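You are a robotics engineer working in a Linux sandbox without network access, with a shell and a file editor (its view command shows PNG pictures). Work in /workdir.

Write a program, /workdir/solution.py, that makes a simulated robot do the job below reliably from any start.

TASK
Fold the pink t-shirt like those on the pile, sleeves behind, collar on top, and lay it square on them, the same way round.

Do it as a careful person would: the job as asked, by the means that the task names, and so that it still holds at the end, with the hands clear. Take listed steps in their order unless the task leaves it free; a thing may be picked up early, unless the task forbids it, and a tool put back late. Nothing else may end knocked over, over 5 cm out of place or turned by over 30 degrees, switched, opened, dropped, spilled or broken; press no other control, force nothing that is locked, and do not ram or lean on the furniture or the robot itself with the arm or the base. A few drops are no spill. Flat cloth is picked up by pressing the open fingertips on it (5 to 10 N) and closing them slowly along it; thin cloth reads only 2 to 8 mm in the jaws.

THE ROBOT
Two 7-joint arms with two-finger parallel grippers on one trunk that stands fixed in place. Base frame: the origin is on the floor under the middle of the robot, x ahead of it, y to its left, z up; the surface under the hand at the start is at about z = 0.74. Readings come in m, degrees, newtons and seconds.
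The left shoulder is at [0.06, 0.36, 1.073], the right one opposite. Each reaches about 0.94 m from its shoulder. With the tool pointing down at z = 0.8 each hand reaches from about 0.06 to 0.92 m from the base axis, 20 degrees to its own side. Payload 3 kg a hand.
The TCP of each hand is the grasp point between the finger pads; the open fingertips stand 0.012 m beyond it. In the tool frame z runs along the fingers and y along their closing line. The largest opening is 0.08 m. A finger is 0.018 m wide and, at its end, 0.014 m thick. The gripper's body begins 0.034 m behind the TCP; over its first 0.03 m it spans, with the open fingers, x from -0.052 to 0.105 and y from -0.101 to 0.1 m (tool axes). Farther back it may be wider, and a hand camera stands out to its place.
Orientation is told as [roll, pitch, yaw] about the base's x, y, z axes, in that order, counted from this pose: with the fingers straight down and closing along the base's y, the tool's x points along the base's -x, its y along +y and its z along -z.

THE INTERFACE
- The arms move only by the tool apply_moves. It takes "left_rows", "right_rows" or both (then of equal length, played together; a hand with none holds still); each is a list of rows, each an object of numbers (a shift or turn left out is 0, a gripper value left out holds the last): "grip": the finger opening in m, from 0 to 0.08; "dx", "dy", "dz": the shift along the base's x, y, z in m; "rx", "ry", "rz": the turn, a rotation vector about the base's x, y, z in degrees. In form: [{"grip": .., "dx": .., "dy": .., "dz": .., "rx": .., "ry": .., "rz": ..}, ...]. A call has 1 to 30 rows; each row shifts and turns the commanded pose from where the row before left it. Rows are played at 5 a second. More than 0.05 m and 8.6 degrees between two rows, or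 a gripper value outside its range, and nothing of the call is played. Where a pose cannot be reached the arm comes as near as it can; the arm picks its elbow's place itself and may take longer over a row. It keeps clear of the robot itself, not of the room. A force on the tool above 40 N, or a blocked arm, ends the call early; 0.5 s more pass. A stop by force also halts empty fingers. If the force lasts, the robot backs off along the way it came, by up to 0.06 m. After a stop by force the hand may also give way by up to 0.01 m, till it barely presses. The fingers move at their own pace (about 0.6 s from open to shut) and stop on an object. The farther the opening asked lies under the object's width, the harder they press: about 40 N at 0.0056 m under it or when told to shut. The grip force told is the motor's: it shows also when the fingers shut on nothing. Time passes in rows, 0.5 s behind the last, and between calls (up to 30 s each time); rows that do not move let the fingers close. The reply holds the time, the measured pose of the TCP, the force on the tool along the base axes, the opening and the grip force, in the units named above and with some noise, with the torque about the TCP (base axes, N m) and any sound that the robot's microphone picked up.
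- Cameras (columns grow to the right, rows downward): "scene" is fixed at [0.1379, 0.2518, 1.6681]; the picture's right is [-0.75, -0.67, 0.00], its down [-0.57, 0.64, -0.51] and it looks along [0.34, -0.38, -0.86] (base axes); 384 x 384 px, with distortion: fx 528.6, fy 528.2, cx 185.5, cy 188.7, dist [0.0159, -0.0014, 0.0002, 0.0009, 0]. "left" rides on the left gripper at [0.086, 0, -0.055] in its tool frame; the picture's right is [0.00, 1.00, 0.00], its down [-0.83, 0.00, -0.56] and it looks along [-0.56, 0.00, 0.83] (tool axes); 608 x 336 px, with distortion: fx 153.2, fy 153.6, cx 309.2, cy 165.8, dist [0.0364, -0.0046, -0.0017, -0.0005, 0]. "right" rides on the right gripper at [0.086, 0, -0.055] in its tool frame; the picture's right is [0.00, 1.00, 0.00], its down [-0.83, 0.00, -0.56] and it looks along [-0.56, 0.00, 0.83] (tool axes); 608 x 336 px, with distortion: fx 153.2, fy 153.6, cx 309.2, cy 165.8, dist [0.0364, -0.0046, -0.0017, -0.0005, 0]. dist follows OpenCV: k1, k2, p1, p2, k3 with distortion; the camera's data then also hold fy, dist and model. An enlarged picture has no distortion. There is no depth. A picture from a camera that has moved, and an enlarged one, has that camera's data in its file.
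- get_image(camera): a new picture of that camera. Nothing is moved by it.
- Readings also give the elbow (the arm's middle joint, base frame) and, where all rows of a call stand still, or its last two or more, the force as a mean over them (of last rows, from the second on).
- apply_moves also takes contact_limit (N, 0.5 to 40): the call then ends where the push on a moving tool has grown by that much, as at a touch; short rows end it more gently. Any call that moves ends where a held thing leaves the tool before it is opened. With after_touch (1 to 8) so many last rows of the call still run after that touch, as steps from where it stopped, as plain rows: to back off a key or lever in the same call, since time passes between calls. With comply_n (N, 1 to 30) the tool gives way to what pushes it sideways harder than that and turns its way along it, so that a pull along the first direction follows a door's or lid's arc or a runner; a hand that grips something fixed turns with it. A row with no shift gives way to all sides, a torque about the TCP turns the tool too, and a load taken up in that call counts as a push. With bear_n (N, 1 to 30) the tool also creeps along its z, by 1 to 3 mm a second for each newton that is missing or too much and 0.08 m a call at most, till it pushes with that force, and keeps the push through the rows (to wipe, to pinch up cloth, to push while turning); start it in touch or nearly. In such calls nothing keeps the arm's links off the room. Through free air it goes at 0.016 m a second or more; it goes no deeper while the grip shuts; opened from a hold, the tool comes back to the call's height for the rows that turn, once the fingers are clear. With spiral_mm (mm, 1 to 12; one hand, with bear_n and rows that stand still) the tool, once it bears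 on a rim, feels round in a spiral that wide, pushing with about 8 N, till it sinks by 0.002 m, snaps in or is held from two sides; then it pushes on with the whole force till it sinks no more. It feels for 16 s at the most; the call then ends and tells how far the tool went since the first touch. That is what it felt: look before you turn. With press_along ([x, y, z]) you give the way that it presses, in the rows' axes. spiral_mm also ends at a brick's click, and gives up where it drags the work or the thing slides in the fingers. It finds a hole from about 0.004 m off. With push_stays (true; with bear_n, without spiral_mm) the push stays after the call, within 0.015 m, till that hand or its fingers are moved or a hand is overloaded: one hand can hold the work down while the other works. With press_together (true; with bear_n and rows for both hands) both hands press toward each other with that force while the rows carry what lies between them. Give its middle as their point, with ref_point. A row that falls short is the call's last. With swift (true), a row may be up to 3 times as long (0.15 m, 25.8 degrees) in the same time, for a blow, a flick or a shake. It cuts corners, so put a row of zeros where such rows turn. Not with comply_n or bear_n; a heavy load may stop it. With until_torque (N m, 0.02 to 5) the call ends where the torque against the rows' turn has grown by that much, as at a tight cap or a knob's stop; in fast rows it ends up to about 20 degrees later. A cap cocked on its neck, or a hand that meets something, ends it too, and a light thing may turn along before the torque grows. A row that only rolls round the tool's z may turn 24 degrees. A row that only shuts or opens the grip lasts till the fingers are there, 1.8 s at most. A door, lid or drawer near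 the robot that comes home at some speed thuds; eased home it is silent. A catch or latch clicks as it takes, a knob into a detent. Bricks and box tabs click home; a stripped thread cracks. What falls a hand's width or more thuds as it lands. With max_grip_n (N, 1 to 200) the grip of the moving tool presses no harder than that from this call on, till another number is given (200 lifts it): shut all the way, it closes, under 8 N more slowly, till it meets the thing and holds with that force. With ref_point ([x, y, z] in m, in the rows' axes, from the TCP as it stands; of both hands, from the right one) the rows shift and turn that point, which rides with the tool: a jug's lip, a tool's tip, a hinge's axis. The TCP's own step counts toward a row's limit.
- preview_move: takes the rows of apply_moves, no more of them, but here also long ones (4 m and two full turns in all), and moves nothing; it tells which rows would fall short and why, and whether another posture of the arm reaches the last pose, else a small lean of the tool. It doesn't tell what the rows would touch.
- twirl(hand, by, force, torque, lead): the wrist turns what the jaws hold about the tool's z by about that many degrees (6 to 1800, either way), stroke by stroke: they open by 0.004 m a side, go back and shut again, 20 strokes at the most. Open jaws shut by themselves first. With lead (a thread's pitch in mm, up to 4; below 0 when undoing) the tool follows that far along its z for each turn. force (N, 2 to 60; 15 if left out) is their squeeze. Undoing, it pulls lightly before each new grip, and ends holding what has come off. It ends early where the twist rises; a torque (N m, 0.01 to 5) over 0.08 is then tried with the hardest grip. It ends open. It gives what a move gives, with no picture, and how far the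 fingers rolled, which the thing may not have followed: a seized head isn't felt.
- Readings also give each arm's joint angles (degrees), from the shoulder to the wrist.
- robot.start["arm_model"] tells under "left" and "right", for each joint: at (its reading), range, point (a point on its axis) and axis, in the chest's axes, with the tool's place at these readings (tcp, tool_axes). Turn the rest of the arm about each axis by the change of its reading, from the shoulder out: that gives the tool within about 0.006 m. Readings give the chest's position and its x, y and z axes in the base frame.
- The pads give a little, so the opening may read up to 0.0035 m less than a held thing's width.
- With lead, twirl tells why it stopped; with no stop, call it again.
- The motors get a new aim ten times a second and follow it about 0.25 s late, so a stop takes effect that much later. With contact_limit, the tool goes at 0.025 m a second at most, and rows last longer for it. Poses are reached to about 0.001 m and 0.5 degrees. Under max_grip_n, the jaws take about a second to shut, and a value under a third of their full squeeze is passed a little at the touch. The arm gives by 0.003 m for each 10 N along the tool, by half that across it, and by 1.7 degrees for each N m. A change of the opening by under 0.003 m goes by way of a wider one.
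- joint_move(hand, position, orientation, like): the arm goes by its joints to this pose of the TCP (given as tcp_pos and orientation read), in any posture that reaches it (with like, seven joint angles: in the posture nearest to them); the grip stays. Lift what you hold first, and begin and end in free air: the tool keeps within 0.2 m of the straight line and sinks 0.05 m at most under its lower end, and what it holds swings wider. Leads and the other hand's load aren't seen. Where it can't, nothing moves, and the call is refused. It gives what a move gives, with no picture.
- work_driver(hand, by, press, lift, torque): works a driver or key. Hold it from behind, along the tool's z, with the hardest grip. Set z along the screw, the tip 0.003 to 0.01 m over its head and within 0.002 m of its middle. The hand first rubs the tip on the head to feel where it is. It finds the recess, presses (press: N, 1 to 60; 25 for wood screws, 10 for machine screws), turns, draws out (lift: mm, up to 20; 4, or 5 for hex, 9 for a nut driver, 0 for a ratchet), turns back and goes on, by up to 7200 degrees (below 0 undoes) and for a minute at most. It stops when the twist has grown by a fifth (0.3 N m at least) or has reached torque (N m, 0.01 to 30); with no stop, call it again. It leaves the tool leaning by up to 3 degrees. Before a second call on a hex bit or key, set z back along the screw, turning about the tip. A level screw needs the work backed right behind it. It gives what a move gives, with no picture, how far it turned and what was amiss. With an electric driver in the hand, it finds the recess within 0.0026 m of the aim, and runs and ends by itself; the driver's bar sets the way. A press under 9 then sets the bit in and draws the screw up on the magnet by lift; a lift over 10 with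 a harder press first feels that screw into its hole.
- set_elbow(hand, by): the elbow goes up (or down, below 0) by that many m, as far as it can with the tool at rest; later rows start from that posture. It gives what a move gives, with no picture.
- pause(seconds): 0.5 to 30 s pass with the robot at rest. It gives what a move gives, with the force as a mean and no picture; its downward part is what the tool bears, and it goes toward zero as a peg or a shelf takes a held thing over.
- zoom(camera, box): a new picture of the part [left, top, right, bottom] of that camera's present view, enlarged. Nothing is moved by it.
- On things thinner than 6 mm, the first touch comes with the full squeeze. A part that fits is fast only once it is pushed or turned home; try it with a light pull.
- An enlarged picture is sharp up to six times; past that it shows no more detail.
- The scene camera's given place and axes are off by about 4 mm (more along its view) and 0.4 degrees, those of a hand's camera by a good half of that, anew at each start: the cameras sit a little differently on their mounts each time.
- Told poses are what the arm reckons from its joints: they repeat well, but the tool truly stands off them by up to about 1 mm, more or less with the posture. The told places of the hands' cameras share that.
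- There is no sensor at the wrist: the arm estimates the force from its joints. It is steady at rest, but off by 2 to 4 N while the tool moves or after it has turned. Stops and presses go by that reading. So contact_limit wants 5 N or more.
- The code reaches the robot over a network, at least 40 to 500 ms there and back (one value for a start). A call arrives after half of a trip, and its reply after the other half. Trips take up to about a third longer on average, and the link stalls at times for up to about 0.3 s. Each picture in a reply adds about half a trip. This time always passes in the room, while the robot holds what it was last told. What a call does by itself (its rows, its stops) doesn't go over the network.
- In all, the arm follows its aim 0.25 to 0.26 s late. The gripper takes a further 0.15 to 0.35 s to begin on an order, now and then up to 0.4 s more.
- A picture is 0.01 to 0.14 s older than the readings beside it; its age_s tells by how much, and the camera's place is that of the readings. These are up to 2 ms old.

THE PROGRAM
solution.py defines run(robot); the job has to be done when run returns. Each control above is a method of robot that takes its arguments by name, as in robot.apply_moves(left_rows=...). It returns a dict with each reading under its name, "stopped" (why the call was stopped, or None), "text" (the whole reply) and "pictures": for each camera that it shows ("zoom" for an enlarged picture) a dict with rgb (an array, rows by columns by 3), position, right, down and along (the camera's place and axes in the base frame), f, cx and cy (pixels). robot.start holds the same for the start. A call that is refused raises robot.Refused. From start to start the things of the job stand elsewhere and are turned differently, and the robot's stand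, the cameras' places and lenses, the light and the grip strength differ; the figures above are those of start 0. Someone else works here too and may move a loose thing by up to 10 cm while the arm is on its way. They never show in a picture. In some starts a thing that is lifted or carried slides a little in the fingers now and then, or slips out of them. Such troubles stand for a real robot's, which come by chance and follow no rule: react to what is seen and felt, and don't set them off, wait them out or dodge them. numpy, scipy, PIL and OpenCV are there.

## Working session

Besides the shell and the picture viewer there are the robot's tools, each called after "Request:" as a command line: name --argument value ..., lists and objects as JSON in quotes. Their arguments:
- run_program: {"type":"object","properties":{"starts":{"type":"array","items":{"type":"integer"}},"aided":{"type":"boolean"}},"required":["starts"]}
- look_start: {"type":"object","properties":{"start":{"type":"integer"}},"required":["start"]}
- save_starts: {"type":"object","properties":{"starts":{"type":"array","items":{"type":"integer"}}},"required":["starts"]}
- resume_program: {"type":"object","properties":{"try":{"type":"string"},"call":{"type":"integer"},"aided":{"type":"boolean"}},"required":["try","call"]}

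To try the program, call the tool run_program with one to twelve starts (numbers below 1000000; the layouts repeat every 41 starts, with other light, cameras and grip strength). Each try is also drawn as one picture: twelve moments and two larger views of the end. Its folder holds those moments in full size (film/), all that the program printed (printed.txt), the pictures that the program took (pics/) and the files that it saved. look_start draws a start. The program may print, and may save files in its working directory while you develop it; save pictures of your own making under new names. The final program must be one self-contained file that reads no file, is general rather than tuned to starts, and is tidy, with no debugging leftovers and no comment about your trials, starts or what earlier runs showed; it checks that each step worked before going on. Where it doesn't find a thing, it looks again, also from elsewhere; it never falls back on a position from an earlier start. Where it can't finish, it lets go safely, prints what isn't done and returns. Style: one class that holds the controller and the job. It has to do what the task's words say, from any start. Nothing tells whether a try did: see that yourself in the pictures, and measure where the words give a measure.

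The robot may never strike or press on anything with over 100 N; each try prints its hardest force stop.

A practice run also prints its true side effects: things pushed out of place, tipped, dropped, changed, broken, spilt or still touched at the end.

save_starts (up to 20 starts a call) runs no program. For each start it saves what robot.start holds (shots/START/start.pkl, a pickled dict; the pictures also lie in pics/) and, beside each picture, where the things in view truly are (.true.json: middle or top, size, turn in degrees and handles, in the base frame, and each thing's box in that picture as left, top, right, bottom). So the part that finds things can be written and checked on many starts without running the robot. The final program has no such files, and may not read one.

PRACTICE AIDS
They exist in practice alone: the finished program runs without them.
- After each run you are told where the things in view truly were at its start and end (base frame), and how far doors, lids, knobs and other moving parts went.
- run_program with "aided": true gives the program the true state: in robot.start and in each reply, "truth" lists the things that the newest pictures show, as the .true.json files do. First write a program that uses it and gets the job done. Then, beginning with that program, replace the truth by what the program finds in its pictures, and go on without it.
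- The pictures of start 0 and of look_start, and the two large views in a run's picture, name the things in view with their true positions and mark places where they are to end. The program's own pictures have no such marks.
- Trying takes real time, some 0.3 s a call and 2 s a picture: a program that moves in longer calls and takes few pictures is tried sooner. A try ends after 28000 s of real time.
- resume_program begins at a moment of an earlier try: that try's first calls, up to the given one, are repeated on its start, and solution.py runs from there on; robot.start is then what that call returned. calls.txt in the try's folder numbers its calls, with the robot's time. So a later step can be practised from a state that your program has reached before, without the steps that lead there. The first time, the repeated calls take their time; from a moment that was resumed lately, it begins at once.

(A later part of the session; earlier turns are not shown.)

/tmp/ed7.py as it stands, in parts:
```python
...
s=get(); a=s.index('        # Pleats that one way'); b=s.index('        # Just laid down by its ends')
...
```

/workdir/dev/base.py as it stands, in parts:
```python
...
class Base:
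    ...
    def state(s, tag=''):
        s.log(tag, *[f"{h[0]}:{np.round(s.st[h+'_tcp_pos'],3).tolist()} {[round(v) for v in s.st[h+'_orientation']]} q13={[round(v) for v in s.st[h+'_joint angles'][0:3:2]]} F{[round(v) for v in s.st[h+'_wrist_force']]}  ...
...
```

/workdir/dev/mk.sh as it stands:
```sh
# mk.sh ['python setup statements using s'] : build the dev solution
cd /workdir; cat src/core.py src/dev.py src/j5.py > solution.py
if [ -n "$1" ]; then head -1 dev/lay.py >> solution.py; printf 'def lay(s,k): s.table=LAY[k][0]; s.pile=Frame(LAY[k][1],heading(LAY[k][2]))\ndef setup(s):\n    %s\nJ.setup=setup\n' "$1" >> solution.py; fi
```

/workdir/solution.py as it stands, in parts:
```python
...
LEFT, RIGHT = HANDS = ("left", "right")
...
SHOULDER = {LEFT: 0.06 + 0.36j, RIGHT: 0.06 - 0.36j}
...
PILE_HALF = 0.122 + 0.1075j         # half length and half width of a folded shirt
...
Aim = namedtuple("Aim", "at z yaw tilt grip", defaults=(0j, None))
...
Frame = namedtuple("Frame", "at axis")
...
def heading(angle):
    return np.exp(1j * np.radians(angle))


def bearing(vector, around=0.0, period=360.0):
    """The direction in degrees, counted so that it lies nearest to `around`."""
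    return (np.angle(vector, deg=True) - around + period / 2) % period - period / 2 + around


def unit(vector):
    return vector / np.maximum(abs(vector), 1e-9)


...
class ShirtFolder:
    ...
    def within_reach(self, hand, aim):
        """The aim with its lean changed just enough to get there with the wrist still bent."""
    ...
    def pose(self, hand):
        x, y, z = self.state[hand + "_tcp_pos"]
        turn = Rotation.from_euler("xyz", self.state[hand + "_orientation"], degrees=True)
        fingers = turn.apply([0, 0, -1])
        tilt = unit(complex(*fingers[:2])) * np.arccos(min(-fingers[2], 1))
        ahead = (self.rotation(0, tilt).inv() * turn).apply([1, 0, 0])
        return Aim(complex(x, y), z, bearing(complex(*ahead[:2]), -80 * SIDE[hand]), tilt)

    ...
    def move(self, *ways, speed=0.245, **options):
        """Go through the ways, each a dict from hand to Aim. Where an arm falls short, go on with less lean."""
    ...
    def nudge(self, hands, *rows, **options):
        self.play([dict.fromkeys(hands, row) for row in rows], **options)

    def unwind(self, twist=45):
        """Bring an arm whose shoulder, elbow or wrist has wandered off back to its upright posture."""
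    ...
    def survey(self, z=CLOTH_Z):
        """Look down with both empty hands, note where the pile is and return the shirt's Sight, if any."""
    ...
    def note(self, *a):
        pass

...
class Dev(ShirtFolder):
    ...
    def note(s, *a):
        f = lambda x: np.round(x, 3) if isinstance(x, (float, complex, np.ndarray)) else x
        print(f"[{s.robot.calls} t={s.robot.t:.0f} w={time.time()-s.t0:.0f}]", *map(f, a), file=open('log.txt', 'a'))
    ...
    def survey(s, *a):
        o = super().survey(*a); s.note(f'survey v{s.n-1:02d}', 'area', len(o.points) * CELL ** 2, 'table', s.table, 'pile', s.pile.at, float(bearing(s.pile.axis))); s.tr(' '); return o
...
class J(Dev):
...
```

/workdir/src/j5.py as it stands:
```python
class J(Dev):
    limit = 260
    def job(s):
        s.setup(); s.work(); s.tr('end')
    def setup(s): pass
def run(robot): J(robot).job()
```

Request:
run_program --starts '[103,104,110,107]' --aided true

```text
start 103: the program ran to its end; ended at 198 s after 183 calls; force stops 15, the hardest at 40 N; side effects: class pile was pushed out of place; picture: runs/039_start103/film.png
truly, at the start (base frame, m): pink t-shirt middle [0.563, 0.059, 0.765], its own corners (two of the hem, then the upper outer ends) [[0.479, 0.074, 0.742], [0.555, 0.027, 0.754], [0.56, 0.161, 0.741], [0.534, -0.01, 0.741]], the middle of its top edge [0.645, 0.133, 0.743], 19% lying open; folded pink t-shirt middle [0.644, -0.366, 0.792], turned -113.0 degrees; folded pink t-shirt middle [0.643, -0.374, 0.771], turned -112.0 degrees; folded pink t-shirt middle [0.651, -0.368, 0.75], turned -114.0 degrees
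truly, at the end (base frame, m): pink t-shirt middle [0.563, 0.059, 0.765], its own corners (two of the hem, then the upper outer ends) [[0.479, 0.074, 0.742], [0.555, 0.027, 0.754], [0.56, 0.161, 0.741], [0.534, -0.01, 0.741]], the middle of its top edge [0.645, 0.133, 0.743], 19% lying open; folded pink t-shirt middle [0.605, -0.287, 0.792], turned -117.0 degrees; folded pink t-shirt middle [0.6, -0.288, 0.771], turned -115.0 degrees; folded pink t-shirt middle [0.607, -0.284, 0.75], turned -118.0 degrees

start 104: the program crashed; ended at 199 s after 158 calls; force stops 10, the hardest at 40 N; side effects: class pile was pushed out of place; class pile is still touched; picture: runs/039_start104/film.png
truly, at the start (base frame, m): pink t-shirt middle [0.617, 0.022, 0.765], its own corners (two of the hem, then the upper outer ends) [[0.532, 0.009, 0.742], [0.62, -0.011, 0.754], [0.581, 0.117, 0.741], [0.612, -0.053, 0.741]], the middle of its top edge [0.671, 0.118, 0.743], 19% lying open; folded pink t-shirt middle [0.728, -0.348, 0.792], turned -79.0 degrees; folded pink t-shirt middle [0.735, -0.348, 0.771], turned -78.0 degrees; folded pink t-shirt middle [0.739, -0.341, 0.75], turned -81.0 degrees
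truly, at the end (base frame, m): pink t-shirt middle [0.612, 0.033, 0.765], its own corners (two of the hem, then the upper outer ends) [[0.526, 0.028, 0.742], [0.612, -0.001, 0.754], [0.584, 0.129, 0.741], [0.6, -0.04, 0.741]], the middle of its top edge [0.676, 0.121, 0.743], 18% lying open; folded pink t-shirt middle [0.609, -0.161, 0.791], turned -85.0 degrees; folded pink t-shirt middle [0.615, -0.165, 0.771], turned -84.0 degrees; folded pink t-shirt middle [0.605, -0.164, 0.75], turned -85.0 degrees
Traceback (most recent call last):
  File "solution.py", line 1159, in run
    def run(robot): J(robot).job()
                    ~~~~~~~~~~~~^^
  File "solution.py", line 1180, in job
    for sg in (1, -1): trial(s, name, sg * d, **k)
                       ~~~~~^^^^^^^^^^^^^^^^^^^^^^
  File "solution.py", line 1169, in trial
    s.nudge([RIGHT], {}, {}, {}, bear_n=6); s.nudge([RIGHT], {}, {}, {}, {}, bear_n=n)
    ~~~~~~~^^^^^^^^^^^^^^^^^^^^^^^^^^^^^^^
  File "solution.py", line 229, in nudge
    self.play([dict.fromkeys(hands, row) for row in rows], **options)
    ~~~~~~~~~^^^^^^^^^^^^^^^^^^^^^^^^^^^^^^^^^^^^^^^^^^^^^^^^^^^^^^^^
  File "solution.py", line 199, in play
    raise Setback(stopped)
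<run_path>.Setback: stopped in row 3 (right hand): the force on the tool passed its limit at 40 N (the readings are from after the stop); the commanded pose is now the measured one

start 110: the program ran to its end; ended at 221 s after 183 calls; force stops 12, the hardest at 40 N; side effects: class pile was pushed out of place; picture: runs/039_start110/film.png
truly, at the start (base frame, m): pink t-shirt middle [0.616, 0.011, 0.765], its own corners (two of the hem, then the upper outer ends) [[0.533, 0.034, 0.742], [0.605, -0.02, 0.754], [0.622, 0.113, 0.741], [0.581, -0.055, 0.741]], the middle of its top edge [0.704, 0.077, 0.743], 19% lying open
truly, at the end (base frame, m): pink t-shirt middle [0.616, 0.011, 0.765], its own corners (two of the hem, then the upper outer ends) [[0.533, 0.034, 0.742], [0.605, -0.02, 0.754], [0.622, 0.113, 0.741], [0.581, -0.055, 0.741]], the middle of its top edge [0.704, 0.077, 0.743], 19% lying open; folded pink t-shirt middle [0.69, -0.299, 0.792], turned -114.0 degrees; folded pink t-shirt middle [0.693, -0.31, 0.771], turned -112.0 degrees; folded pink t-shirt middle [0.701, -0.307, 0.75], turned -115.0 degrees

start 107: the program ran to its end; ended at 267 s after 183 calls; force stops 15, the hardest at 40 N; side effects: class pile was pushed out of place; picture: runs/039_start107/film.png
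truly, at the start (base frame, m): pink t-shirt middle [0.626, 0.021, 0.765], its own corners (two of the hem, then the upper outer ends) [[0.547, -0.011, 0.742], [0.637, -0.01, 0.754], [0.569, 0.106, 0.741], [0.639, -0.053, 0.741]], the middle of its top edge [0.656, 0.127, 0.743], 19% lying open; folded pink t-shirt middle [0.639, -0.418, 0.792], turned -90.0 degrees; folded pink t-shirt middle [0.643, -0.424, 0.771], turned -89.0 degrees; folded pink t-shirt middle [0.647, -0.42, 0.75], turned -92.0 degrees
truly, at the end (base frame, m): pink t-shirt middle [0.626, 0.021, 0.765], its own corners (two of the hem, then the upper outer ends) [[0.547, -0.011, 0.742], [0.637, -0.01, 0.754], [0.569, 0.106, 0.741], [0.639, -0.053, 0.741]], the middle of its top edge [0.656, 0.127, 0.743], 19% lying open; folded pink t-shirt middle [0.577, -0.296, 0.792], turned -93.0 degrees; folded pink t-shirt middle [0.58, -0.308, 0.771], turned -92.0 degrees; folded pink t-shirt middle [0.585, -0.305, 0.75], turned -94.0 degrees
```

```bash
cd /workdir; for k in 103 104 110 107; do echo == $k; grep " R " runs/039_start$k/log.txt | sed 's/^\[[^]]*\] R //' | cut -c1-95; done
```

```text
== 103
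base FORCE hand 0.018 pile (0.004-0.001j) turn 0.0 z 0.809 0.81 [-0. -0.  0.] [-0.001-0.008j  0
base FORCE hand 0.016 pile (0.008+0.001j) turn 0.0 z 0.809 0.81 [-1. -2.  4.] [-0.001-0.007j  0
n6 FORCE hand 0.02 pile (0.007-0.001j) turn -1.0 z 0.81 0.812 [ 1. -2.  1.] [-0.001-0.007j  0.0
n6 FORCE hand 0.023 pile (0.008+0j) turn 0.0 z 0.81 0.812 [-2. -0.  2.] [-0.001-0.007j  0.006-0
n16 FORCE hand 0.01 pile (0.003-0.001j) turn 0.0 z 0.808 0.81 [-0. -0.  4.] [-0.001-0.007j  0.0
n16 FORCE hand 0.004 pile (0.001+0.001j) turn 0.0 z 0.808 0.809 [-2. -1.  5.] [-0.001-0.007j  0
pos FORCE hand 0.014 pile (0.005-0.002j) turn 0.0 z 0.809 0.81 [-2.  0. -1.] [-0.001-0.007j  0.
pos FORCE hand 0.016 pile (0.011+0.001j) turn 0.0 z 0.809 0.811 [-1. -1.  1.] [-0.001-0.007j  0
fast FORCE hand 0.053 pile (0.038-0.001j) turn -1.0 z 0.809 0.81 [0. 1. 3.] [0.   -0.008j 0.008
fast ok hand 0.069 pile (0.044+0.001j) turn -2.0 z 0.809 0.809 [-1.  5. 10.] [-0.005+0.j     0.
o4 FORCE hand 0.007 pile (0.003-0.001j) turn 0.0 z 0.809 0.811 [0. 1. 3.] [-0.005-0.001j  0.002
o4 FORCE hand 0.012 pile (0.008+0.001j) turn 0.0 z 0.809 0.811 [-1.  1.  2.] [-0.006-0.001j  0.
along FORCE hand 0.014 pile (0.001+0j) turn 0.0 z 0.81 0.811 [-0.  1.  3.] [-0.005+0.j     0.00
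along FORCE hand 0.004 pile (0.001+0.001j) turn 0.0 z 0.809 0.81 [-1.  2.  4.] [-0.005-0.001j  
across ok hand 0.067 pile (0.056-0.002j) turn 0.0 z 0.809 0.808 [ 2. -5. 11.] [-0.005-0.001j  0
across FORCE hand 0.006 pile (0.003+0j) turn 1.0 z 0.809 0.811 [-1. -1.  3.] [-0.005-0.001j  0.
hemward ok hand 0.068 pile (0.057-0.003j) turn -1.0 z 0.809 0.809 [ 0. -6. 10.] [-0.005-0.001j 
hemward FORCE hand 0.006 pile (0.003+0.001j) turn 0.0 z 0.809 0.81 [-1. -2.  3.] [-0.005-0.001j
== 104
base ok hand 0.067 pile (0.052-0.003j) turn -1.0 z 0.809 0.809 [ 2. -4. 11.] [0.007-0.001j 0.01
base FORCE hand 0.01 pile (0.006+0j) turn 0.0 z 0.809 0.811 [-1. -0.  3.] [0.007-0.001j 0.012+0
n6 ok hand 0.07 pile (0.027-0.003j) turn -1.0 z 0.81 0.81 [ 3. -3.  5.] [0.008-0.003j 0.013+0.0
n6 FORCE hand 0.003 pile (0.001-0.001j) turn 0.0 z 0.81 0.812 [-1. -1.  2.] [0.008-0.002j 0.014
n16 ok hand 0.066 pile (0.065-0.002j) turn 0.0 z 0.809 0.808 [ 3. -5. 17.] [0.008-0.003j 0.014+
n16 FORCE hand 0.022 pile (0.021+0.002j) turn 0.0 z 0.809 0.81 [-2.  0.  5.] [0.008-0.002j 0.01
pos ok hand 0.067 pile (0.068-0.001j) turn 0.0 z 0.809 0.81 [ 4. -2.  9.] [0.008-0.003j 0.014+0
pos FORCE hand 0.006 pile (0.005+0.001j) turn 0.0 z 0.809 0.811 [-1. -2.  2.] [0.008-0.002j 0.0
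fast ok hand 0.066 pile (0.049-0.002j) turn -2.0 z 0.809 0.809 [ 2. -5. 11.] [0.01 -0.005j 0.01
fast FORCE hand 0.063 pile (0.047+0.003j) turn 0.0 z 0.809 0.81 [-0. -2.  5.] [0.007-0.002j 0.0
o4 FORCE hand 0.015 pile (0.008-0.002j) turn 0.0 z 0.809 0.811 [-1.  1.  4.] [0.007-0.002j 0.01
o4 FORCE hand 0.01 pile (0.003+0.002j) turn 0.0 z 0.81 0.811 [-0. -2.  5.] [0.006-0.002j 0.011+
along FORCE hand 0.03 pile (0.01-0.003j) turn 0.0 z 0.809 0.81 [-1. -0.  4.] [0.007-0.002j 0.01
along FORCE hand 0.014 pile (0.003+0.002j) turn 0.0 z 0.81 0.811 [-2. -2.  4.] [0.007-0.002j 0.
across ok hand 0.069 pile (0.033-0.002j) turn -2.0 z 0.81 0.809 [ 4. -2. 12.] [0.008-0.003j 0.0
== 110
base FORCE hand 0.019 pile (0.006-0.001j) turn -1.0 z 0.81 0.811 [0. 1. 2.] [0.   -0.01j  0.008
base FORCE hand 0.024 pile (0.02+0.002j) turn 0.0 z 0.81 0.811 [-1.  0.  3.] [0.   -0.01j  0.00
n6 FORCE hand 0.023 pile (0.004-0.001j) turn 0.0 z 0.81 0.812 [-2.  0.  1.] [0.   -0.01j  0.007
n6 FORCE hand 0.013 pile (0.004+0j) turn 0.0 z 0.81 0.812 [-1.  0.  3.] [0.   -0.009j 0.007-0.0
n16 ok hand 0.065 pile (0.053-0.004j) turn 0.0 z 0.809 0.808 [ 6. -5. 15.] [0.   -0.01j  0.007-
n16 FORCE hand 0.006 pile (0.004+0j) turn 0.0 z 0.809 0.81 [2. 0. 7.] [0.   -0.01j  0.007-0.004
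pos FORCE hand 0.054 pile (0.017-0.003j) turn 0.0 z 0.809 0.811 [-2. -0.  3.] [0.   -0.01j  0.0
pos FORCE hand 0.017 pile (0.009-0j) turn 0.0 z 0.809 0.81 [-1.  1.  3.] [0.   -0.01j  0.008-0.
fast ok hand 0.069 pile (0.036-0.002j) turn -2.0 z 0.81 0.809 [ 0. -2.  8.] [0.   -0.01j  0.008
fast FORCE hand 0.014 pile (0.006+0j) turn 0.0 z 0.809 0.811 [-2.  1.  4.] [0.001-0.01j  0.009-
o4 ok hand 0.068 pile (0.06-0.002j) turn 0.0 z 0.809 0.809 [ 4. -3. 10.] [0.   -0.01j  0.008-0.
o4 FORCE hand 0.009 pile (0.002+0.001j) turn 0.0 z 0.81 0.811 [-1. -1.  3.] [0.001-0.01j  0.009
along ok hand 0.068 pile (0.023-0.003j) turn 0.0 z 0.81 0.809 [ 3. -3. 10.] [0.001-0.01j  0.009
along FORCE hand 0.019 pile (0.006+0.002j) turn 0.0 z 0.809 0.81 [-3. -2.  5.] [0.001-0.01j  0.
across FORCE hand 0.015 pile (0.009-0j) turn 0.0 z 0.809 0.811 [-0.  1.  4.] [0.001-0.01j  0.01
across ok hand 0.07 pile (0.069+0.002j) turn 0.0 z 0.809 0.809 [-1.  4. 10.] [0.001-0.01j  0.00
hemward ok hand 0.068 pile (0.052-0.002j) turn -1.0 z 0.809 0.809 [ 2. -4.  9.] [0.003-0.011j 0
hemward FORCE hand 0.036 pile (0.017+0.001j) turn 0.0 z 0.809 0.81 [-1.  1.  4.] [0.003-0.011j 
== 107
base FORCE hand 0.019 pile (0.008-0.001j) turn 0.0 z 0.809 0.811 [-1.  2.  4.] [0.004-0.006j 0.
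base FORCE hand 0.017 pile (0.01+0j) turn 0.0 z 0.809 0.81 [3. 0. 4.] [0.005-0.005j 0.008-0.002
n6 ok hand 0.071 pile (0.025-0.003j) turn -2.0 z 0.81 0.809 [1. 1. 3.] [0.002-0.009j 0.008-0.00
n6 FORCE hand 0.035 pile (0.015+0j) turn 0.0 z 0.81 0.81 [-0.  1.  3.] [0.002-0.008j 0.008-0.00
n16 FORCE hand 0.008 pile (0.004-0.001j) turn 0.0 z 0.808 0.81 [0. 1. 4.] [0.002-0.008j 0.008-0
n16 FORCE hand 0.008 pile (0.004+0.002j) turn 0.0 z 0.808 0.81 [ 1. -1.  4.] [0.002-0.009j 0.00
pos ok hand 0.069 pile (0.053-0.002j) turn 0.0 z 0.809 0.809 [-0. -5. 15.] [0.003-0.008j 0.008-
pos FORCE hand 0.025 pile (0.011+0j) turn 0.0 z 0.809 0.81 [ 2. -1.  4.] [0.002-0.008j 0.008-0.
fast FORCE hand 0.045 pile (0.025-0.003j) turn 0.0 z 0.809 0.81 [-0.  1.  0.] [0.004-0.01j  0.0
fast FORCE hand 0.002 pile (0.001+0.001j) turn 0.0 z 0.809 0.811 [-1.  2.  3.] [0.003-0.011j 0.
o4 ok hand 0.068 pile (0.067-0j) turn 0.0 z 0.809 0.809 [ 1. -3.  9.] [0.003-0.01j  0.009-0.008
o4 FORCE hand 0.014 pile (0.008+0j) turn 0.0 z 0.809 0.811 [-1.  1.  3.] [0.004-0.01j  0.009-0.
along FORCE hand 0.009 pile (0.004-0.002j) turn 0.0 z 0.809 0.811 [-3. -2.  3.] [0.003-0.011j 0
along FORCE hand 0.025 pile (0.014+0.001j) turn 0.0 z 0.809 0.81 [-1.  1.  4.] [0.003-0.011j 0.
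across FORCE hand 0.014 pile (0.009-0.001j) turn -1.0 z 0.809 0.81 [0. 1. 5.] [0.003-0.011j 0.0
across FORCE hand 0.01 pile (0.006+0.001j) turn 0.0 z 0.81 0.811 [1. 0. 2.] [0.003-0.011j 0.009
hemward FORCE hand 0.026 pile (0.014-0.001j) turn 0.0 z 0.81 0.811 [-2.  0.  4.] [0.003-0.012j 
hemward FORCE hand 0.009 pile (0.005+0.001j) turn 0.0 z 0.809 0.81 [2. 2. 2.] [0.003-0.012j 0.0
```

```bash
cd /workdir && cat > src/x4.py <<'E'
def where(s):
    s.move({RIGHT: Aim(s.pile.at, 1.05, bearing(s.pile.axis), grip=0.08)}); s.unwind()
    o = s.robot.get_image(camera='right')
    T = [t for t in o['truth'] if t['name'].startswith('fold')]
    s.pile = Frame(complex(*T[0]['centre'][:2]), heading(T[0]['yaw'] + 90))
    return np.array([complex(*q['centre'][:2]) for q in T]), np.array([q['yaw'] for q in T]), [q['tilt'] for q in T]
def trial(s, name, shift, sg, tip=0.762, speed=0.06, opening=0.08):
    p0, y0, _ = where(s)
    corner = sg * PILE_HALF.conjugate() * s.pile.axis; out = sg * s.pile.axis * heading(-45)
    at = s.pile.at + corner + (0.009 - opening / 2) * out
    yaw = bearing(out, -40, 180)
    a = Aim(at + 0.018 * out, tip + 0.012, yaw, 0j, opening)
    lean = abs(s.within_reach(RIGHT, a).tilt); z = a.z
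    a = a._replace(z=a.z + 0.105 * lean)
    r = 'ok'
    try:
        s.move({RIGHT: a._replace(z=0.88)}, {RIGHT: a._replace(z=0.83)}); s.move({RIGHT: a}, contact_limit=7)
        if s.state['stopped']: r = 'touch'
        s.move({RIGHT: a._replace(at=at)}, {RIGHT: a._replace(at=at + shift)}, speed=speed)
    except Setback: r = 'FORCE'
    b = s.pose(RIGHT); F = s.state['right_wrist_force']
    s.move({RIGHT: b._replace(at=b.at + 0.015 * out)}, {RIGHT: b._replace(at=b.at + 0.015 * out, z=0.88)}); p1, y1, ti = where(s)
    s.note('R', name, sg, r, 'lean', round(np.degrees(lean)), 'z', b.z, np.round((p1 - p0) / unit(shift) * 1000), y1 - y0, ti, np.round(F))
def job(s):
    s.survey(); d = 0.07 * unit(SHOULDER[LEFT] - s.pile.at)
    for name, k in dict(base={}, mid=dict(tip=0.773), top=dict(tip=0.786), o5=dict(opening=0.05)).items():
        for sg in (1, -1): trial(s, name, sg * d, sg, **k)
J.job = job
E
bash dev/mk.sh; cat src/x4.py >> solution.py
```

```text
(no output)
```

Request:
run_program --starts '[103,104,110,90]' --aided true

```text
start 103: the program ran to its end; ended at 93 s after 67 calls; force stops 0; side effects: none; picture: runs/040_start103/film.png
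truly, at the start (base frame, m): pink t-shirt middle [0.563, 0.059, 0.765], its own corners (two of the hem, then the upper outer ends) [[0.479, 0.074, 0.742], [0.555, 0.027, 0.754], [0.56, 0.161, 0.741], [0.534, -0.01, 0.741]], the middle of its top edge [0.645, 0.133, 0.743], 19% lying open; folded pink t-shirt middle [0.644, -0.366, 0.792], turned -113.0 degrees; folded pink t-shirt middle [0.643, -0.374, 0.771], turned -112.0 degrees; folded pink t-shirt middle [0.651, -0.368, 0.75], turned -114.0 degrees
truly, at the end (base frame, m): pink t-shirt middle [0.563, 0.059, 0.765], its own corners (two of the hem, then the upper outer ends) [[0.479, 0.074, 0.742], [0.555, 0.027, 0.754], [0.56, 0.161, 0.741], [0.534, -0.01, 0.741]], the middle of its top edge [0.645, 0.133, 0.743], 19% lying open; folded pink t-shirt middle [0.648, -0.33, 0.792], turned -126.0 degrees; folded pink t-shirt middle [0.644, -0.336, 0.771], turned -125.0 degrees; folded pink t-shirt middle [0.647, -0.339, 0.75], turned -124.0 degrees

start 104: the program ran to its end; ended at 100 s after 67 calls; force stops 0; side effects: class pile was pushed out of place; picture: runs/040_start104/film.png
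truly, at the start (base frame, m): pink t-shirt middle [0.617, 0.022, 0.765], its own corners (two of the hem, then the upper outer ends) [[0.532, 0.009, 0.742], [0.62, -0.011, 0.754], [0.581, 0.117, 0.741], [0.612, -0.053, 0.741]], the middle of its top edge [0.671, 0.118, 0.743], 19% lying open; folded pink t-shirt middle [0.728, -0.348, 0.792], turned -79.0 degrees; folded pink t-shirt middle [0.735, -0.348, 0.771], turned -78.0 degrees; folded pink t-shirt middle [0.739, -0.341, 0.75], turned -81.0 degrees
truly, at the end (base frame, m): pink t-shirt middle [0.617, 0.022, 0.765], its own corners (two of the hem, then the upper outer ends) [[0.532, 0.009, 0.742], [0.62, -0.011, 0.754], [0.581, 0.117, 0.741], [0.612, -0.053, 0.741]], the middle of its top edge [0.671, 0.118, 0.743], 19% lying open; folded pink t-shirt middle [0.686, -0.296, 0.792], turned -17.0 degrees; folded pink t-shirt middle [0.686, -0.301, 0.771], turned -43.0 degrees; folded pink t-shirt middle [0.688, -0.298, 0.75], turned -54.0 degrees

start 110: the program ran to its end; ended at 98 s after 67 calls; force stops 0; side effects: none; picture: runs/040_start110/film.png
truly, at the start (base frame, m): pink t-shirt middle [0.616, 0.011, 0.765], its own corners (two of the hem, then the upper outer ends) [[0.533, 0.034, 0.742], [0.605, -0.02, 0.754], [0.622, 0.113, 0.741], [0.581, -0.055, 0.741]], the middle of its top edge [0.704, 0.077, 0.743], 19% lying open
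truly, at the end (base frame, m): pink t-shirt middle [0.616, 0.011, 0.765], its own corners (two of the hem, then the upper outer ends) [[0.533, 0.034, 0.742], [0.605, -0.02, 0.754], [0.622, 0.113, 0.741], [0.581, -0.055, 0.741]], the middle of its top edge [0.704, 0.077, 0.743], 19% lying open; folded pink t-shirt middle [0.749, -0.36, 0.792], turned -126.0 degrees; folded pink t-shirt middle [0.748, -0.368, 0.771], turned -127.0 degrees; folded pink t-shirt middle [0.752, -0.376, 0.75], turned -123.0 degrees

start 90: the program crashed; ended at 82 s after 54 calls; force stops 0; side effects: class pile was pushed out of place; picture: runs/040_start90/film.png
truly, at the start (base frame, m): pink t-shirt middle [0.621, -0.025, 0.765], its own corners (two of the hem, then the upper outer ends) [[0.535, -0.027, 0.742], [0.619, -0.058, 0.754], [0.597, 0.074, 0.741], [0.606, -0.099, 0.741]], the middle of its top edge [0.686, 0.063, 0.743], 19% lying open; folded pink t-shirt middle [0.72, -0.419, 0.792], turned -66.0 degrees; folded pink t-shirt middle [0.726, -0.424, 0.771], turned -65.0 degrees; folded pink t-shirt middle [0.729, -0.416, 0.75], turned -67.0 degrees
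truly, at the end (base frame, m): pink t-shirt middle [0.621, -0.025, 0.765], its own corners (two of the hem, then the upper outer ends) [[0.535, -0.027, 0.742], [0.619, -0.058, 0.754], [0.597, 0.074, 0.741], [0.606, -0.099, 0.741]], the middle of its top edge [0.686, 0.063, 0.743], 19% lying open; folded pink t-shirt middle [0.681, -0.379, 0.792], turned 11.0 degrees; folded pink t-shirt middle [0.699, -0.388, 0.771], turned -11.0 degrees; folded pink t-shirt middle [0.687, -0.38, 0.75], turned -24.0 degrees
Traceback (most recent call last):
  File "solution.py", line 1159, in run
    def run(robot): J(robot).job()
                    ~~~~~~~~~~~~^^
  File "solution.py", line 1186, in job
    for sg in (1, -1): trial(s, name, sg * d, sg, **k)
                       ~~~~~^^^^^^^^^^^^^^^^^^^^^^^^^^
  File "solution.py", line 1181, in trial
    s.move({RIGHT: b._replace(at=b.at + 0.015 * out)}, {RIGHT: b._replace(at=b.at + 0.015 * out, z=0.88)}); p1, y1, ti = where(s)
                                                                                                                         ~~~~~^^^
  File "solution.py", line 1161, in where
    s.move({RIGHT: Aim(s.pile.at, 1.05, bearing(s.pile.axis), grip=0.08)}); s.unwind()
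    ~~~~~~^^^^^^^^^^^^^^^^^^^^^^^^^^^^^^^^^^^^^^^^^^^^^^^^^^^^^^^^^^^^^^^^
  File "solution.py", line 226, in move
    raise Setback("a pose was out of reach")
<run_path>.Setback: a pose was out of reach
```

```bash
cd /workdir; for k in 103 104 110 90; do echo == $k; grep " R " runs/040_start$k/log.txt | sed 's/^\[[^]]*\] R //' | cut -c1-135; done
```

```text
== 103
base 1 ok lean 0 z 0.774 [71.-6.j 72.-8.j 47.-5.j] [-2. -2. -3.] [0, 0, 0] [ 2. -2. -1.]
base -1 ok lean 0 z 0.774 [63.+3.j 63.+3.j 41.+2.j] [1. 1. 1.] [0, 0, 0] [-2. -1. -1.]
mid 1 ok lean 0 z 0.785 [70.-4.j 72.-3.j 51.-4.j] [-1. -1. -1.] [0, 0, 0] [ 0. -2. -0.]
mid -1 ok lean 0 z 0.785 [64.+4.j 65.+3.j 41.+2.j] [1. 1. 1.] [0, 0, 0] [-1.  1. -1.]
top 1 ok lean 0 z 0.798 [69.-0.j 15.-0.j 13.+0.j] [-1.  0.  0.] [0, 0, 0] [-2. -0.  0.]
top -1 ok lean 0 z 0.798 [61.+3.j  8.+0.j  7.+1.j] [ 0. -1.  0.] [0, 0, 0] [ 0.  3. -2.]
o5 1 ok lean 0 z 0.774 [63.-17.j 66.-18.j 42.-10.j] [-6. -6. -4.] [0, 0, 0] [ 1. -2.  0.]
o5 -1 ok lean 0 z 0.774 [60.-10.j 60.-12.j 39. -8.j] [-5. -5. -4.] [0, 0, 0] [-0.  0. -1.]
== 104
base 1 ok lean 4 z 0.782 [72.-1.j 72.-1.j 44.-0.j] [0. 0. 0.] [0, 0, 0] [-1. -2. -0.]
base -1 ok lean 0 z 0.774 [51.+10.j 51. +9.j 32. +7.j] [6. 6. 3.] [0, 0, 0] [-2.  0. -1.]
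mid 1 ok lean 3 z 0.792 [67.+6.j 62.+6.j 56.+3.j] [3. 2. 2.] [0, 0, 0] [ 1. -2.  6.]
mid -1 ok lean 0 z 0.785 [56.+8.j 48.+6.j 30.+4.j] [5. 5. 3.] [0, 0, 0] [-2.  2. -0.]
top 1 ok lean 3 z 0.803 [62.+16.j 11. +2.j  8. +2.j] [10.  1.  1.] [0, 0, 0] [-0. -1.  1.]
top -1 ok lean 0 z 0.798 [46.+18.j  6. +2.j  6. +2.j] [12.  1.  1.] [0, 0, 0] [0. 2. 0.]
o5 1 ok lean 8 z 0.79 [39.+25.j 39.+24.j 32.+22.j] [14. 14. 13.] [0, 0, 0] [-1. -1. -0.]
o5 -1 ok lean 0 z 0.774 [21.+15.j 12.+11.j  7. +7.j] [12.  6.  4.] [0, 0, 0] [-0.  1. -0.]
== 110
base 1 ok lean 0 z 0.773 [70.-5.j 73.-7.j 49.-4.j] [-2. -2. -1.] [0, 0, 0] [ 2.  0. -2.]
base -1 ok lean 0 z 0.774 [62.+3.j 64.+3.j 41.+2.j] [1. 1. 0.] [0, 0, 0] [-1. -1. -1.]
mid 1 ok lean 0 z 0.785 [70.-4.j 72.-4.j 50.-3.j] [-2. -2. -1.] [0, 0, 0] [-0. -1. -1.]
mid -1 ok lean 0 z 0.785 [62.+2.j 64.+2.j 40.+2.j] [0. 0. 0.] [0, 0, 0] [-1.  1.  0.]
top 1 ok lean 0 z 0.798 [70.+3.j 13.+1.j 10.+1.j] [2. 1. 0.] [0, 0, 0] [ 1. -2. -1.]
top -1 ok lean 0 z 0.798 [61.+5.j  7.+0.j  6.+0.j] [0. 0. 0.] [0, 0, 0] [2. 0. 1.]
o5 1 ok lean 0 z 0.775 [65.-25.j 70.-27.j 43.-15.j] [ -9. -10.  -5.] [0, 0, 0] [ 2. -2.  1.]
o5 -1 ok lean 0 z 0.774 [53.-11.j 53.-13.j 33. -8.j] [-6. -6. -4.] [0, 0, 0] [-1.  1. -1.]
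== 90
base 1 ok lean 7 z 0.788 [61.+10.j 64.+11.j 51. +8.j] [11. 11.  9.] [0, 0, 0] [ 2. -0.  2.]
base -1 ok lean 0 z 0.774 [40.+15.j 39.+15.j 27.+11.j] [11. 11.  8.] [0, 0, 0] [ 1. -0.  1.]
mid 1 ok lean 4 z 0.793 [45.+24.j 45.+22.j 42.+20.j] [16. 16. 14.] [0, 0, 0] [ 0. -1.  5.]
mid -1 ok lean 0 z 0.785 [25.+14.j 27.+19.j 12. +7.j] [16. 13.  9.] [0, 0, 0] [-0.  2. -1.]
top 1 ok lean 0 z 0.798 [16.+15.j  3. +1.j  1. +0.j] [19.  3.  3.] [0, 0, 0] [-1. -1. -2.]
```

```bash
cd /workdir && cat > src/x3.py <<'E'
def where(s):
    s.move({RIGHT: Aim(s.pile.at, 1.05, bearing(1j * s.pile.axis, 90), grip=0.08)}); s.unwind()
    o = s.robot.get_image(camera='right')
    T = [t for t in o['truth'] if t['name'].startswith('fold')]
    s.pile = Frame(complex(*T[0]['centre'][:2]), heading(T[0]['yaw'] + 90))
    return np.array([complex(*q['centre'][:2]) for q in T]), np.array([q['yaw'] for q in T])
def trial(s, name, shift, n=10, speed=0.04, opening=0.08, yaw=None, off=0, pos=False, lean=0, side=0):
    p0, y0 = where(s)
    yaw = bearing(1j * s.pile.axis, 90) if yaw is None else bearing(shift * heading(yaw), 40, 180)
    tilt = np.radians(lean) * heading(yaw) + np.radians(side) * 1j * heading(yaw)
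    a = Aim(p0[0] + off * s.pile.axis, 0.812 + 0.007 * abs(tilt), yaw, tilt, opening); r = 'ok'
    try:
        s.move({RIGHT: a._replace(z=0.9)}, {RIGHT: a._replace(z=0.83)}); s.move({RIGHT: a}, contact_limit=7)
        s.nudge([RIGHT], {}, {}, {}, bear_n=6); s.nudge([RIGHT], {}, {}, {}, {}, bear_n=n)
        a = s.pose(RIGHT)
        s.move({RIGHT: a._replace(at=a.at + shift)}, speed=speed, **({} if pos else dict(bear_n=n)))
    except Setback: r = 'FORCE'
    b = s.pose(RIGHT); F = s.state['right_wrist_force']
    s.nudge([RIGHT], {'dz': 0.03}, {'dz': 0.045}); p1, y1 = where(s)
    s.note('R', name, r, round(1000 * abs(b.at - a.at)), np.round(1000 * (p1 - p0) / unit(shift)).real, (y1 - y0)[0], b.z, np.round(F))
def job(s):
    s.survey(); home = s.pile.at; d = 0.07 * unit(SHOULDER[LEFT] - s.pile.at)
    for name, k in dict(l8=dict(lean=8, yaw=0), l20=dict(lean=20, yaw=0), s8=dict(lean=8), s20=dict(lean=-20), shut=dict(opening=0.0), shut_t=dict(opening=0.0, lean=10, side=10, yaw=0), l35=dict(lean=35, yaw=0)).items():
        trial(s, name, d, **k); trial(s, name, -0.07 * unit(s.pile.at + d - home), **k)
J.job = job
E
bash dev/mk.sh; cat src/x3.py >> solution.py
```

```text
(no output)
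```

Request:
run_program --starts '[103,104,107]' --aided true

```text
start 103: the program ran to its end; ended at 182 s after 143 calls; force stops 3, the hardest at 40 N; side effects: class pile was pushed out of place; picture: runs/041_start103/film.png
truly, at the start (base frame, m): pink t-shirt middle [0.563, 0.059, 0.765], its own corners (two of the hem, then the upper outer ends) [[0.479, 0.074, 0.742], [0.555, 0.027, 0.754], [0.56, 0.161, 0.741], [0.534, -0.01, 0.741]], the middle of its top edge [0.645, 0.133, 0.743], 19% lying open; folded pink t-shirt middle [0.644, -0.366, 0.792], turned -113.0 degrees; folded pink t-shirt middle [0.643, -0.374, 0.771], turned -112.0 degrees; folded pink t-shirt middle [0.651, -0.368, 0.75], turned -114.0 degrees
truly, at the end (base frame, m): pink t-shirt middle [0.563, 0.059, 0.765], its own corners (two of the hem, then the upper outer ends) [[0.479, 0.074, 0.742], [0.555, 0.027, 0.754], [0.56, 0.161, 0.741], [0.534, -0.01, 0.741]], the middle of its top edge [0.645, 0.133, 0.743], 19% lying open; folded pink t-shirt middle [0.591, -0.293, 0.792], turned -113.0 degrees; folded pink t-shirt middle [0.591, -0.302, 0.771], turned -112.0 degrees; folded pink t-shirt middle [0.598, -0.297, 0.75], turned -115.0 degrees

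start 104: the program ran to its end; ended at 232 s after 143 calls; force stops 4, the hardest at 40 N; side effects: class pile was pushed out of place; picture: runs/041_start104/film.png
truly, at the start (base frame, m): pink t-shirt middle [0.617, 0.022, 0.765], its own corners (two of the hem, then the upper outer ends) [[0.532, 0.009, 0.742], [0.62, -0.011, 0.754], [0.581, 0.117, 0.741], [0.612, -0.053, 0.741]], the middle of its top edge [0.671, 0.118, 0.743], 19% lying open; folded pink t-shirt middle [0.728, -0.348, 0.792], turned -79.0 degrees; folded pink t-shirt middle [0.735, -0.348, 0.771], turned -78.0 degrees; folded pink t-shirt middle [0.739, -0.341, 0.75], turned -81.0 degrees
truly, at the end (base frame, m): pink t-shirt middle [0.617, 0.022, 0.765], its own corners (two of the hem, then the upper outer ends) [[0.532, 0.009, 0.742], [0.62, -0.011, 0.754], [0.581, 0.117, 0.741], [0.612, -0.053, 0.741]], the middle of its top edge [0.671, 0.118, 0.743], 19% lying open; folded pink t-shirt middle [0.639, -0.239, 0.792], turned -87.0 degrees; folded pink t-shirt middle [0.643, -0.239, 0.771], turned -86.0 degrees; folded pink t-shirt middle [0.646, -0.234, 0.75], turned -88.0 degrees

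start 107: the program ran to its end; ended at 221 s after 143 calls; force stops 2, the hardest at 40 N; side effects: class pile was pushed out of place; picture: runs/041_start107/film.png
truly, at the start (base frame, m): pink t-shirt middle [0.626, 0.021, 0.765], its own corners (two of the hem, then the upper outer ends) [[0.547, -0.011, 0.742], [0.637, -0.01, 0.754], [0.569, 0.106, 0.741], [0.639, -0.053, 0.741]], the middle of its top edge [0.656, 0.127, 0.743], 19% lying open; folded pink t-shirt middle [0.639, -0.418, 0.792], turned -90.0 degrees; folded pink t-shirt middle [0.643, -0.424, 0.771], turned -89.0 degrees; folded pink t-shirt middle [0.647, -0.42, 0.75], turned -92.0 degrees
truly, at the end (base frame, m): pink t-shirt middle [0.626, 0.021, 0.765], its own corners (two of the hem, then the upper outer ends) [[0.547, -0.011, 0.742], [0.637, -0.01, 0.754], [0.569, 0.106, 0.741], [0.639, -0.053, 0.741]], the middle of its top edge [0.656, 0.127, 0.743], 19% lying open; folded pink t-shirt middle [0.574, -0.333, 0.792], turned -94.0 degrees; folded pink t-shirt middle [0.576, -0.343, 0.771], turned -93.0 degrees; folded pink t-shirt middle [0.582, -0.34, 0.75], turned -95.0 degrees
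```

```bash
cd /workdir; for k in 103 104 107; do echo == $k; grep " R " runs/041_start$k/log.txt | sed 's/^\[[^]]*\] R //' | cut -c1-135; done
```

```text
== 103
l8 ok 68 [56. 56. 56.] 0.0 0.81 [ 2. -5. 10.]
l8 FORCE 4 [3. 2. 3.] 0.0 0.812 [-2. -1.  3.]
l20 ok 70 [63. 60. 60.] 0.0 0.812 [ 2. -3.  3.]
l20 ok 65 [64. 64. 64.] 0.0 0.81 [-4.  7. 20.]
s8 FORCE 64 [49. 50. 49.] -1.0 0.812 [2. 1. 1.]
s8 ok 70 [66. 66. 66.] 0.0 0.81 [-4.  5. 15.]
s20 ok 67 [65. 65. 65.] 0.0 0.811 [ 4. -6. 15.]
s20 ok 69 [64. 62. 63.] -1.0 0.812 [-3.  4.  6.]
shut ok 68 [67. 67. 67.] 0.0 0.809 [ 2. -5. 12.]
shut FORCE 1 [-0. -0. -0.] 0.0 0.81 [-2.  0.  3.]
shut_t ok 69 [66. 65. 65.] 0.0 0.813 [ 3. -6.  6.]
shut_t ok 67 [67. 67. 66.] 0.0 0.812 [-5.  6. 14.]
l35 ok 69 [45. 43. 42.] 1.0 0.816 [ 2. -2.  1.]
l35 ok 59 [56. 56. 55.] 1.0 0.81 [-6.  9. 30.]
== 104
l8 FORCE 6 [4. 3. 3.] -1.0 0.812 [-1.  1.  3.]
l8 ok 69 [46. 42. 42.] 0.0 0.81 [-2.  3.  9.]
l20 ok 62 [62. 61. 61.] 0.0 0.811 [ 5. -5. 18.]
l20 FORCE 5 [6. 6. 5.] 0.0 0.813 [-1.  2.  4.]
s8 ok 68 [68. 69. 68.] -1.0 0.81 [ 2. -3.  4.]
s8 FORCE 16 [12. 12. 11.] 1.0 0.811 [-2.  1.  7.]
s20 ok 64 [63. 62. 62.] 0.0 0.811 [ 4. -5. 18.]
s20 ok 69 [68. 67. 67.] -1.0 0.812 [-2.  1.  6.]
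shut ok 67 [67. 67. 67.] 0.0 0.809 [ 3. -2. 10.]
shut FORCE 2 [-0.  1.  1.] 0.0 0.811 [ 0. -1.  1.]
shut_t ok 66 [65. 65. 66.] 0.0 0.812 [ 4. -6. 14.]
shut_t ok 69 [69. 69. 69.] 0.0 0.813 [-4.  2.  7.]
l35 ok 59 [54. 53. 53.] 0.0 0.811 [ 3. -6. 30.]
l35 ok 67 [40. 40. 42.] -6.0 0.817 [-0. -0.  1.]
== 107
l8 ok 69 [46. 45. 44.] -1.0 0.81 [ 0. -5.  9.]
l8 ok 68 [66. 67. 66.] 0.0 0.809 [-1.  7. 12.]
l20 ok 68 [68. 68. 68.] 0.0 0.812 [ 4. -2.  4.]
l20 ok 65 [65. 65. 66.] 0.0 0.81 [-4.  5. 17.]
s8 ok 69 [67. 68. 68.] -1.0 0.81 [ 4. -3.  6.]
s8 FORCE 6 [4. 4. 4.] 1.0 0.812 [0. 1. 4.]
s20 ok 65 [64. 64. 64.] -1.0 0.81 [ 6. -5. 16.]
s20 ok 70 [63. 63. 63.] 0.0 0.812 [-1.  1.  4.]
shut ok 67 [66. 67. 66.] 0.0 0.809 [ 4. -4.  9.]
shut FORCE 4 [3. 3. 3.] 0.0 0.812 [-0. -1.  2.]
shut_t ok 69 [68. 68. 68.] 0.0 0.813 [4. 0. 8.]
shut_t ok 69 [66. 66. 66.] 0.0 0.812 [-4.  2. 13.]
l35 ok 68 [50. 47. 46.] -2.0 0.816 [-1.  1. -1.]
l35 ok 60 [55. 54. 53.] 0.0 0.811 [-8.  9. 29.]
```

```bash
cd /workdir && python - <<'E'
s=open('src/x3.py').read()
s=s[:s.index('def trial')]+'''def trial(s, name, shift, n=12, speed=0.06, opening=0.0, yaw=45, lean=15, pos=True):
    p0, y0 = where(s)
    a = Aim(p0[0] + np.random.randn() * 0.005 + 0.005j * np.random.randn(), 0.814, yaw, np.radians(lean) + 0j, opening); r = 'ok'
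    try:
        s.move({RIGHT: a._replace(z=0.9)}, {RIGHT: a._replace(z=0.83)}); s.move({RIGHT: a}, contact_limit=7)
        s.nudge([RIGHT], {}, {}, {}, bear_n=6, press_along=[0, 0, -1]); s.nudge([RIGHT], {}, {}, {}, {}, bear_n=n, press_along=[0, 0, -1])
        a = s.pose(RIGHT)
        s.move({RIGHT: a._replace(at=a.at + shift)}, speed=speed, **({} if pos else dict(bear_n=n, press_along=[0, 0, -1])))
    except Setback: r = 'FORCE'
    b = s.pose(RIGHT); F = s.state['right_wrist_force']
    s.nudge([RIGHT], {'dz': 0.03}, {'dz': 0.045}); p1, y1 = where(s)
    s.note('R', name, r, round(1000 * abs(b.at - a.at)), np.round(1000 * (p1 - p0) / unit(shift)).real, (y1 - y0)[0], b.z, np.round(F))
def job(s):
    s.survey(); home = s.pile.at; d = 0.1 * unit(SHOULDER[LEFT] - s.pile.at)
    for name, k in 2 * list(dict(pos={}, bear=dict(pos=False), open=dict(opening=0.08, yaw=0, lean=25, pos=False)).items()):
        trial(s, name, d, **k); trial(s, name, home - s.pile.at, **k)
J.job = job
'''
open('src/x3.py','w').write(s)
E
bash dev/mk.sh; cat src/x3.py >> solution.py
```

```text
(no output)
```

Request:
run_program --starts '[103,104,110]' --aided true

```text
start 103: the program ran to its end; ended at 162 s after 123 calls; force stops 0; side effects: none; picture: runs/042_start103/film.png
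truly, at the start (base frame, m): pink t-shirt middle [0.563, 0.059, 0.765], its own corners (two of the hem, then the upper outer ends) [[0.479, 0.074, 0.742], [0.555, 0.027, 0.754], [0.56, 0.161, 0.741], [0.534, -0.01, 0.741]], the middle of its top edge [0.645, 0.133, 0.743], 19% lying open; folded pink t-shirt middle [0.644, -0.366, 0.792], turned -113.0 degrees; folded pink t-shirt middle [0.643, -0.374, 0.771], turned -112.0 degrees; folded pink t-shirt middle [0.651, -0.368, 0.75], turned -114.0 degrees
truly, at the end (base frame, m): pink t-shirt middle [0.563, 0.059, 0.765], its own corners (two of the hem, then the upper outer ends) [[0.479, 0.074, 0.742], [0.555, 0.027, 0.754], [0.56, 0.161, 0.741], [0.534, -0.01, 0.741]], the middle of its top edge [0.645, 0.133, 0.743], 19% lying open; folded pink t-shirt middle [0.644, -0.367, 0.792], turned -115.0 degrees; folded pink t-shirt middle [0.643, -0.373, 0.771], turned -114.0 degrees; folded pink t-shirt middle [0.651, -0.368, 0.75], turned -116.0 degrees

start 104: the program ran to its end; ended at 183 s after 122 calls; force stops 1, the hardest at 40 N; side effects: none; picture: runs/042_start104/film.png
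truly, at the start (base frame, m): pink t-shirt middle [0.617, 0.022, 0.765], its own corners (two of the hem, then the upper outer ends) [[0.532, 0.009, 0.742], [0.62, -0.011, 0.754], [0.581, 0.117, 0.741], [0.612, -0.053, 0.741]], the middle of its top edge [0.671, 0.118, 0.743], 19% lying open; folded pink t-shirt middle [0.728, -0.348, 0.792], turned -79.0 degrees; folded pink t-shirt middle [0.735, -0.348, 0.771], turned -78.0 degrees; folded pink t-shirt middle [0.739, -0.341, 0.75], turned -81.0 degrees
truly, at the end (base frame, m): pink t-shirt middle [0.617, 0.022, 0.765], its own corners (two of the hem, then the upper outer ends) [[0.532, 0.009, 0.742], [0.62, -0.011, 0.754], [0.581, 0.117, 0.741], [0.612, -0.053, 0.741]], the middle of its top edge [0.671, 0.118, 0.743], 19% lying open; folded pink t-shirt middle [0.727, -0.346, 0.792], turned -80.0 degrees; folded pink t-shirt middle [0.734, -0.348, 0.771], turned -80.0 degrees; folded pink t-shirt middle [0.739, -0.342, 0.75], turned -82.0 degrees

start 110: the program ran to its end; ended at 176 s after 123 calls; force stops 0; side effects: none; picture: runs/042_start110/film.png
truly, at the start (base frame, m): pink t-shirt middle [0.616, 0.011, 0.765], its own corners (two of the hem, then the upper outer ends) [[0.533, 0.034, 0.742], [0.605, -0.02, 0.754], [0.622, 0.113, 0.741], [0.581, -0.055, 0.741]], the middle of its top edge [0.704, 0.077, 0.743], 19% lying open
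truly, at the end (base frame, m): pink t-shirt middle [0.616, 0.011, 0.765], its own corners (two of the hem, then the upper outer ends) [[0.533, 0.034, 0.742], [0.605, -0.02, 0.754], [0.622, 0.113, 0.741], [0.581, -0.055, 0.741]], the middle of its top edge [0.704, 0.077, 0.743], 19% lying open; folded pink t-shirt middle [0.751, -0.407, 0.792], turned -111.0 degrees; folded pink t-shirt middle [0.751, -0.417, 0.771], turned -110.0 degrees; folded pink t-shirt middle [0.758, -0.412, 0.75], turned -112.0 degrees
```

```bash
cd /workdir; for k in 103 104 110; do echo == $k; grep " R " runs/042_start$k/log.txt | sed 's/^\[[^]]*\] R //' | cut -c1-135; done
```

```text
== 103
pos ok 97 [97. 98. 97.] 0.0 0.812 [ 5. -7.  9.]
pos ok 99 [98. 99. 98.] 0.0 0.812 [-5.  3.  9.]
bear ok 98 [98. 98. 97.] 0.0 0.812 [ 3. -4. 12.]
bear ok 98 [97. 97. 96.] -1.0 0.812 [-6.  6. 11.]
open ok 97 [95. 95. 95.] 0.0 0.811 [ 4. -6. 12.]
open ok 96 [96. 96. 96.] 0.0 0.81 [-3.  5. 15.]
pos ok 99 [99. 99. 98.] 0.0 0.813 [ 1. -4.  9.]
pos ok 98 [98. 98. 98.] 0.0 0.812 [-5.  4. 10.]
bear ok 98 [98. 98. 98.] -1.0 0.812 [ 5. -4. 12.]
bear ok 97 [98. 97. 97.] 1.0 0.812 [-6.  6. 12.]
open ok 99 [97. 96. 96.] -1.0 0.811 [ 4. -3. 10.]
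open ok 97 [96. 95. 95.] 0.0 0.811 [-4.  6. 14.]
== 104
pos ok 97 [96. 93. 92.] 0.0 0.813 [ 4. -3.  9.]
pos ok 94 [95. 94. 94.] 0.0 0.813 [-3.  2.  9.]
bear ok 97 [98. 98. 98.] 0.0 0.812 [ 3. -4. 12.]
bear ok 97 [97. 97. 97.] 0.0 0.812 [-3.  3. 11.]
open FORCE 0 [-1. -1. -1.] 0.0 0.813 [-1. -1.  5.]
open ok 1 [0. 0. 0.] 0.0 0.812 [-1.  4. 11.]
pos ok 98 [98. 98. 98.] 0.0 0.813 [ 3. -3. 10.]
pos ok 96 [96. 96. 96.] 0.0 0.813 [-2.  3. 10.]
bear ok 97 [97. 97. 97.] 0.0 0.813 [ 3. -2. 13.]
bear ok 97 [96. 97. 97.] 0.0 0.812 [-1.  4. 13.]
open ok 98 [98. 98. 98.] -1.0 0.811 [ 5. -4. 11.]
open ok 98 [98. 97. 98.] 0.0 0.811 [-2.  5. 12.]
== 110
pos ok 98 [96. 96. 96.] -1.0 0.813 [ 3. -2.  8.]
pos ok 95 [94. 93. 94.] 0.0 0.813 [-2.  2. 12.]
bear ok 97 [98. 97. 97.] 0.0 0.813 [ 3. -5. 12.]
bear ok 99 [99. 99. 98.] 0.0 0.812 [-4.  3. 13.]
open ok 97 [96. 96. 96.] 0.0 0.811 [ 4. -4. 12.]
open ok 95 [96. 95. 96.] 0.0 0.812 [-3.  5. 13.]
pos ok 98 [101.  99. 100.] 0.0 0.813 [ 2. -4. 10.]
pos ok 99 [ 99.  99. 100.] 0.0 0.813 [-4.  4. 10.]
bear ok 97 [96. 96. 97.] 0.0 0.812 [ 4. -6. 10.]
bear ok 96 [96. 96. 95.] 0.0 0.812 [-5.  4. 14.]
open ok 97 [93. 94. 93.] 0.0 0.811 [ 3. -6.  9.]
open ok 93 [93. 94. 94.] 0.0 0.811 [-2.  4. 11.]
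```

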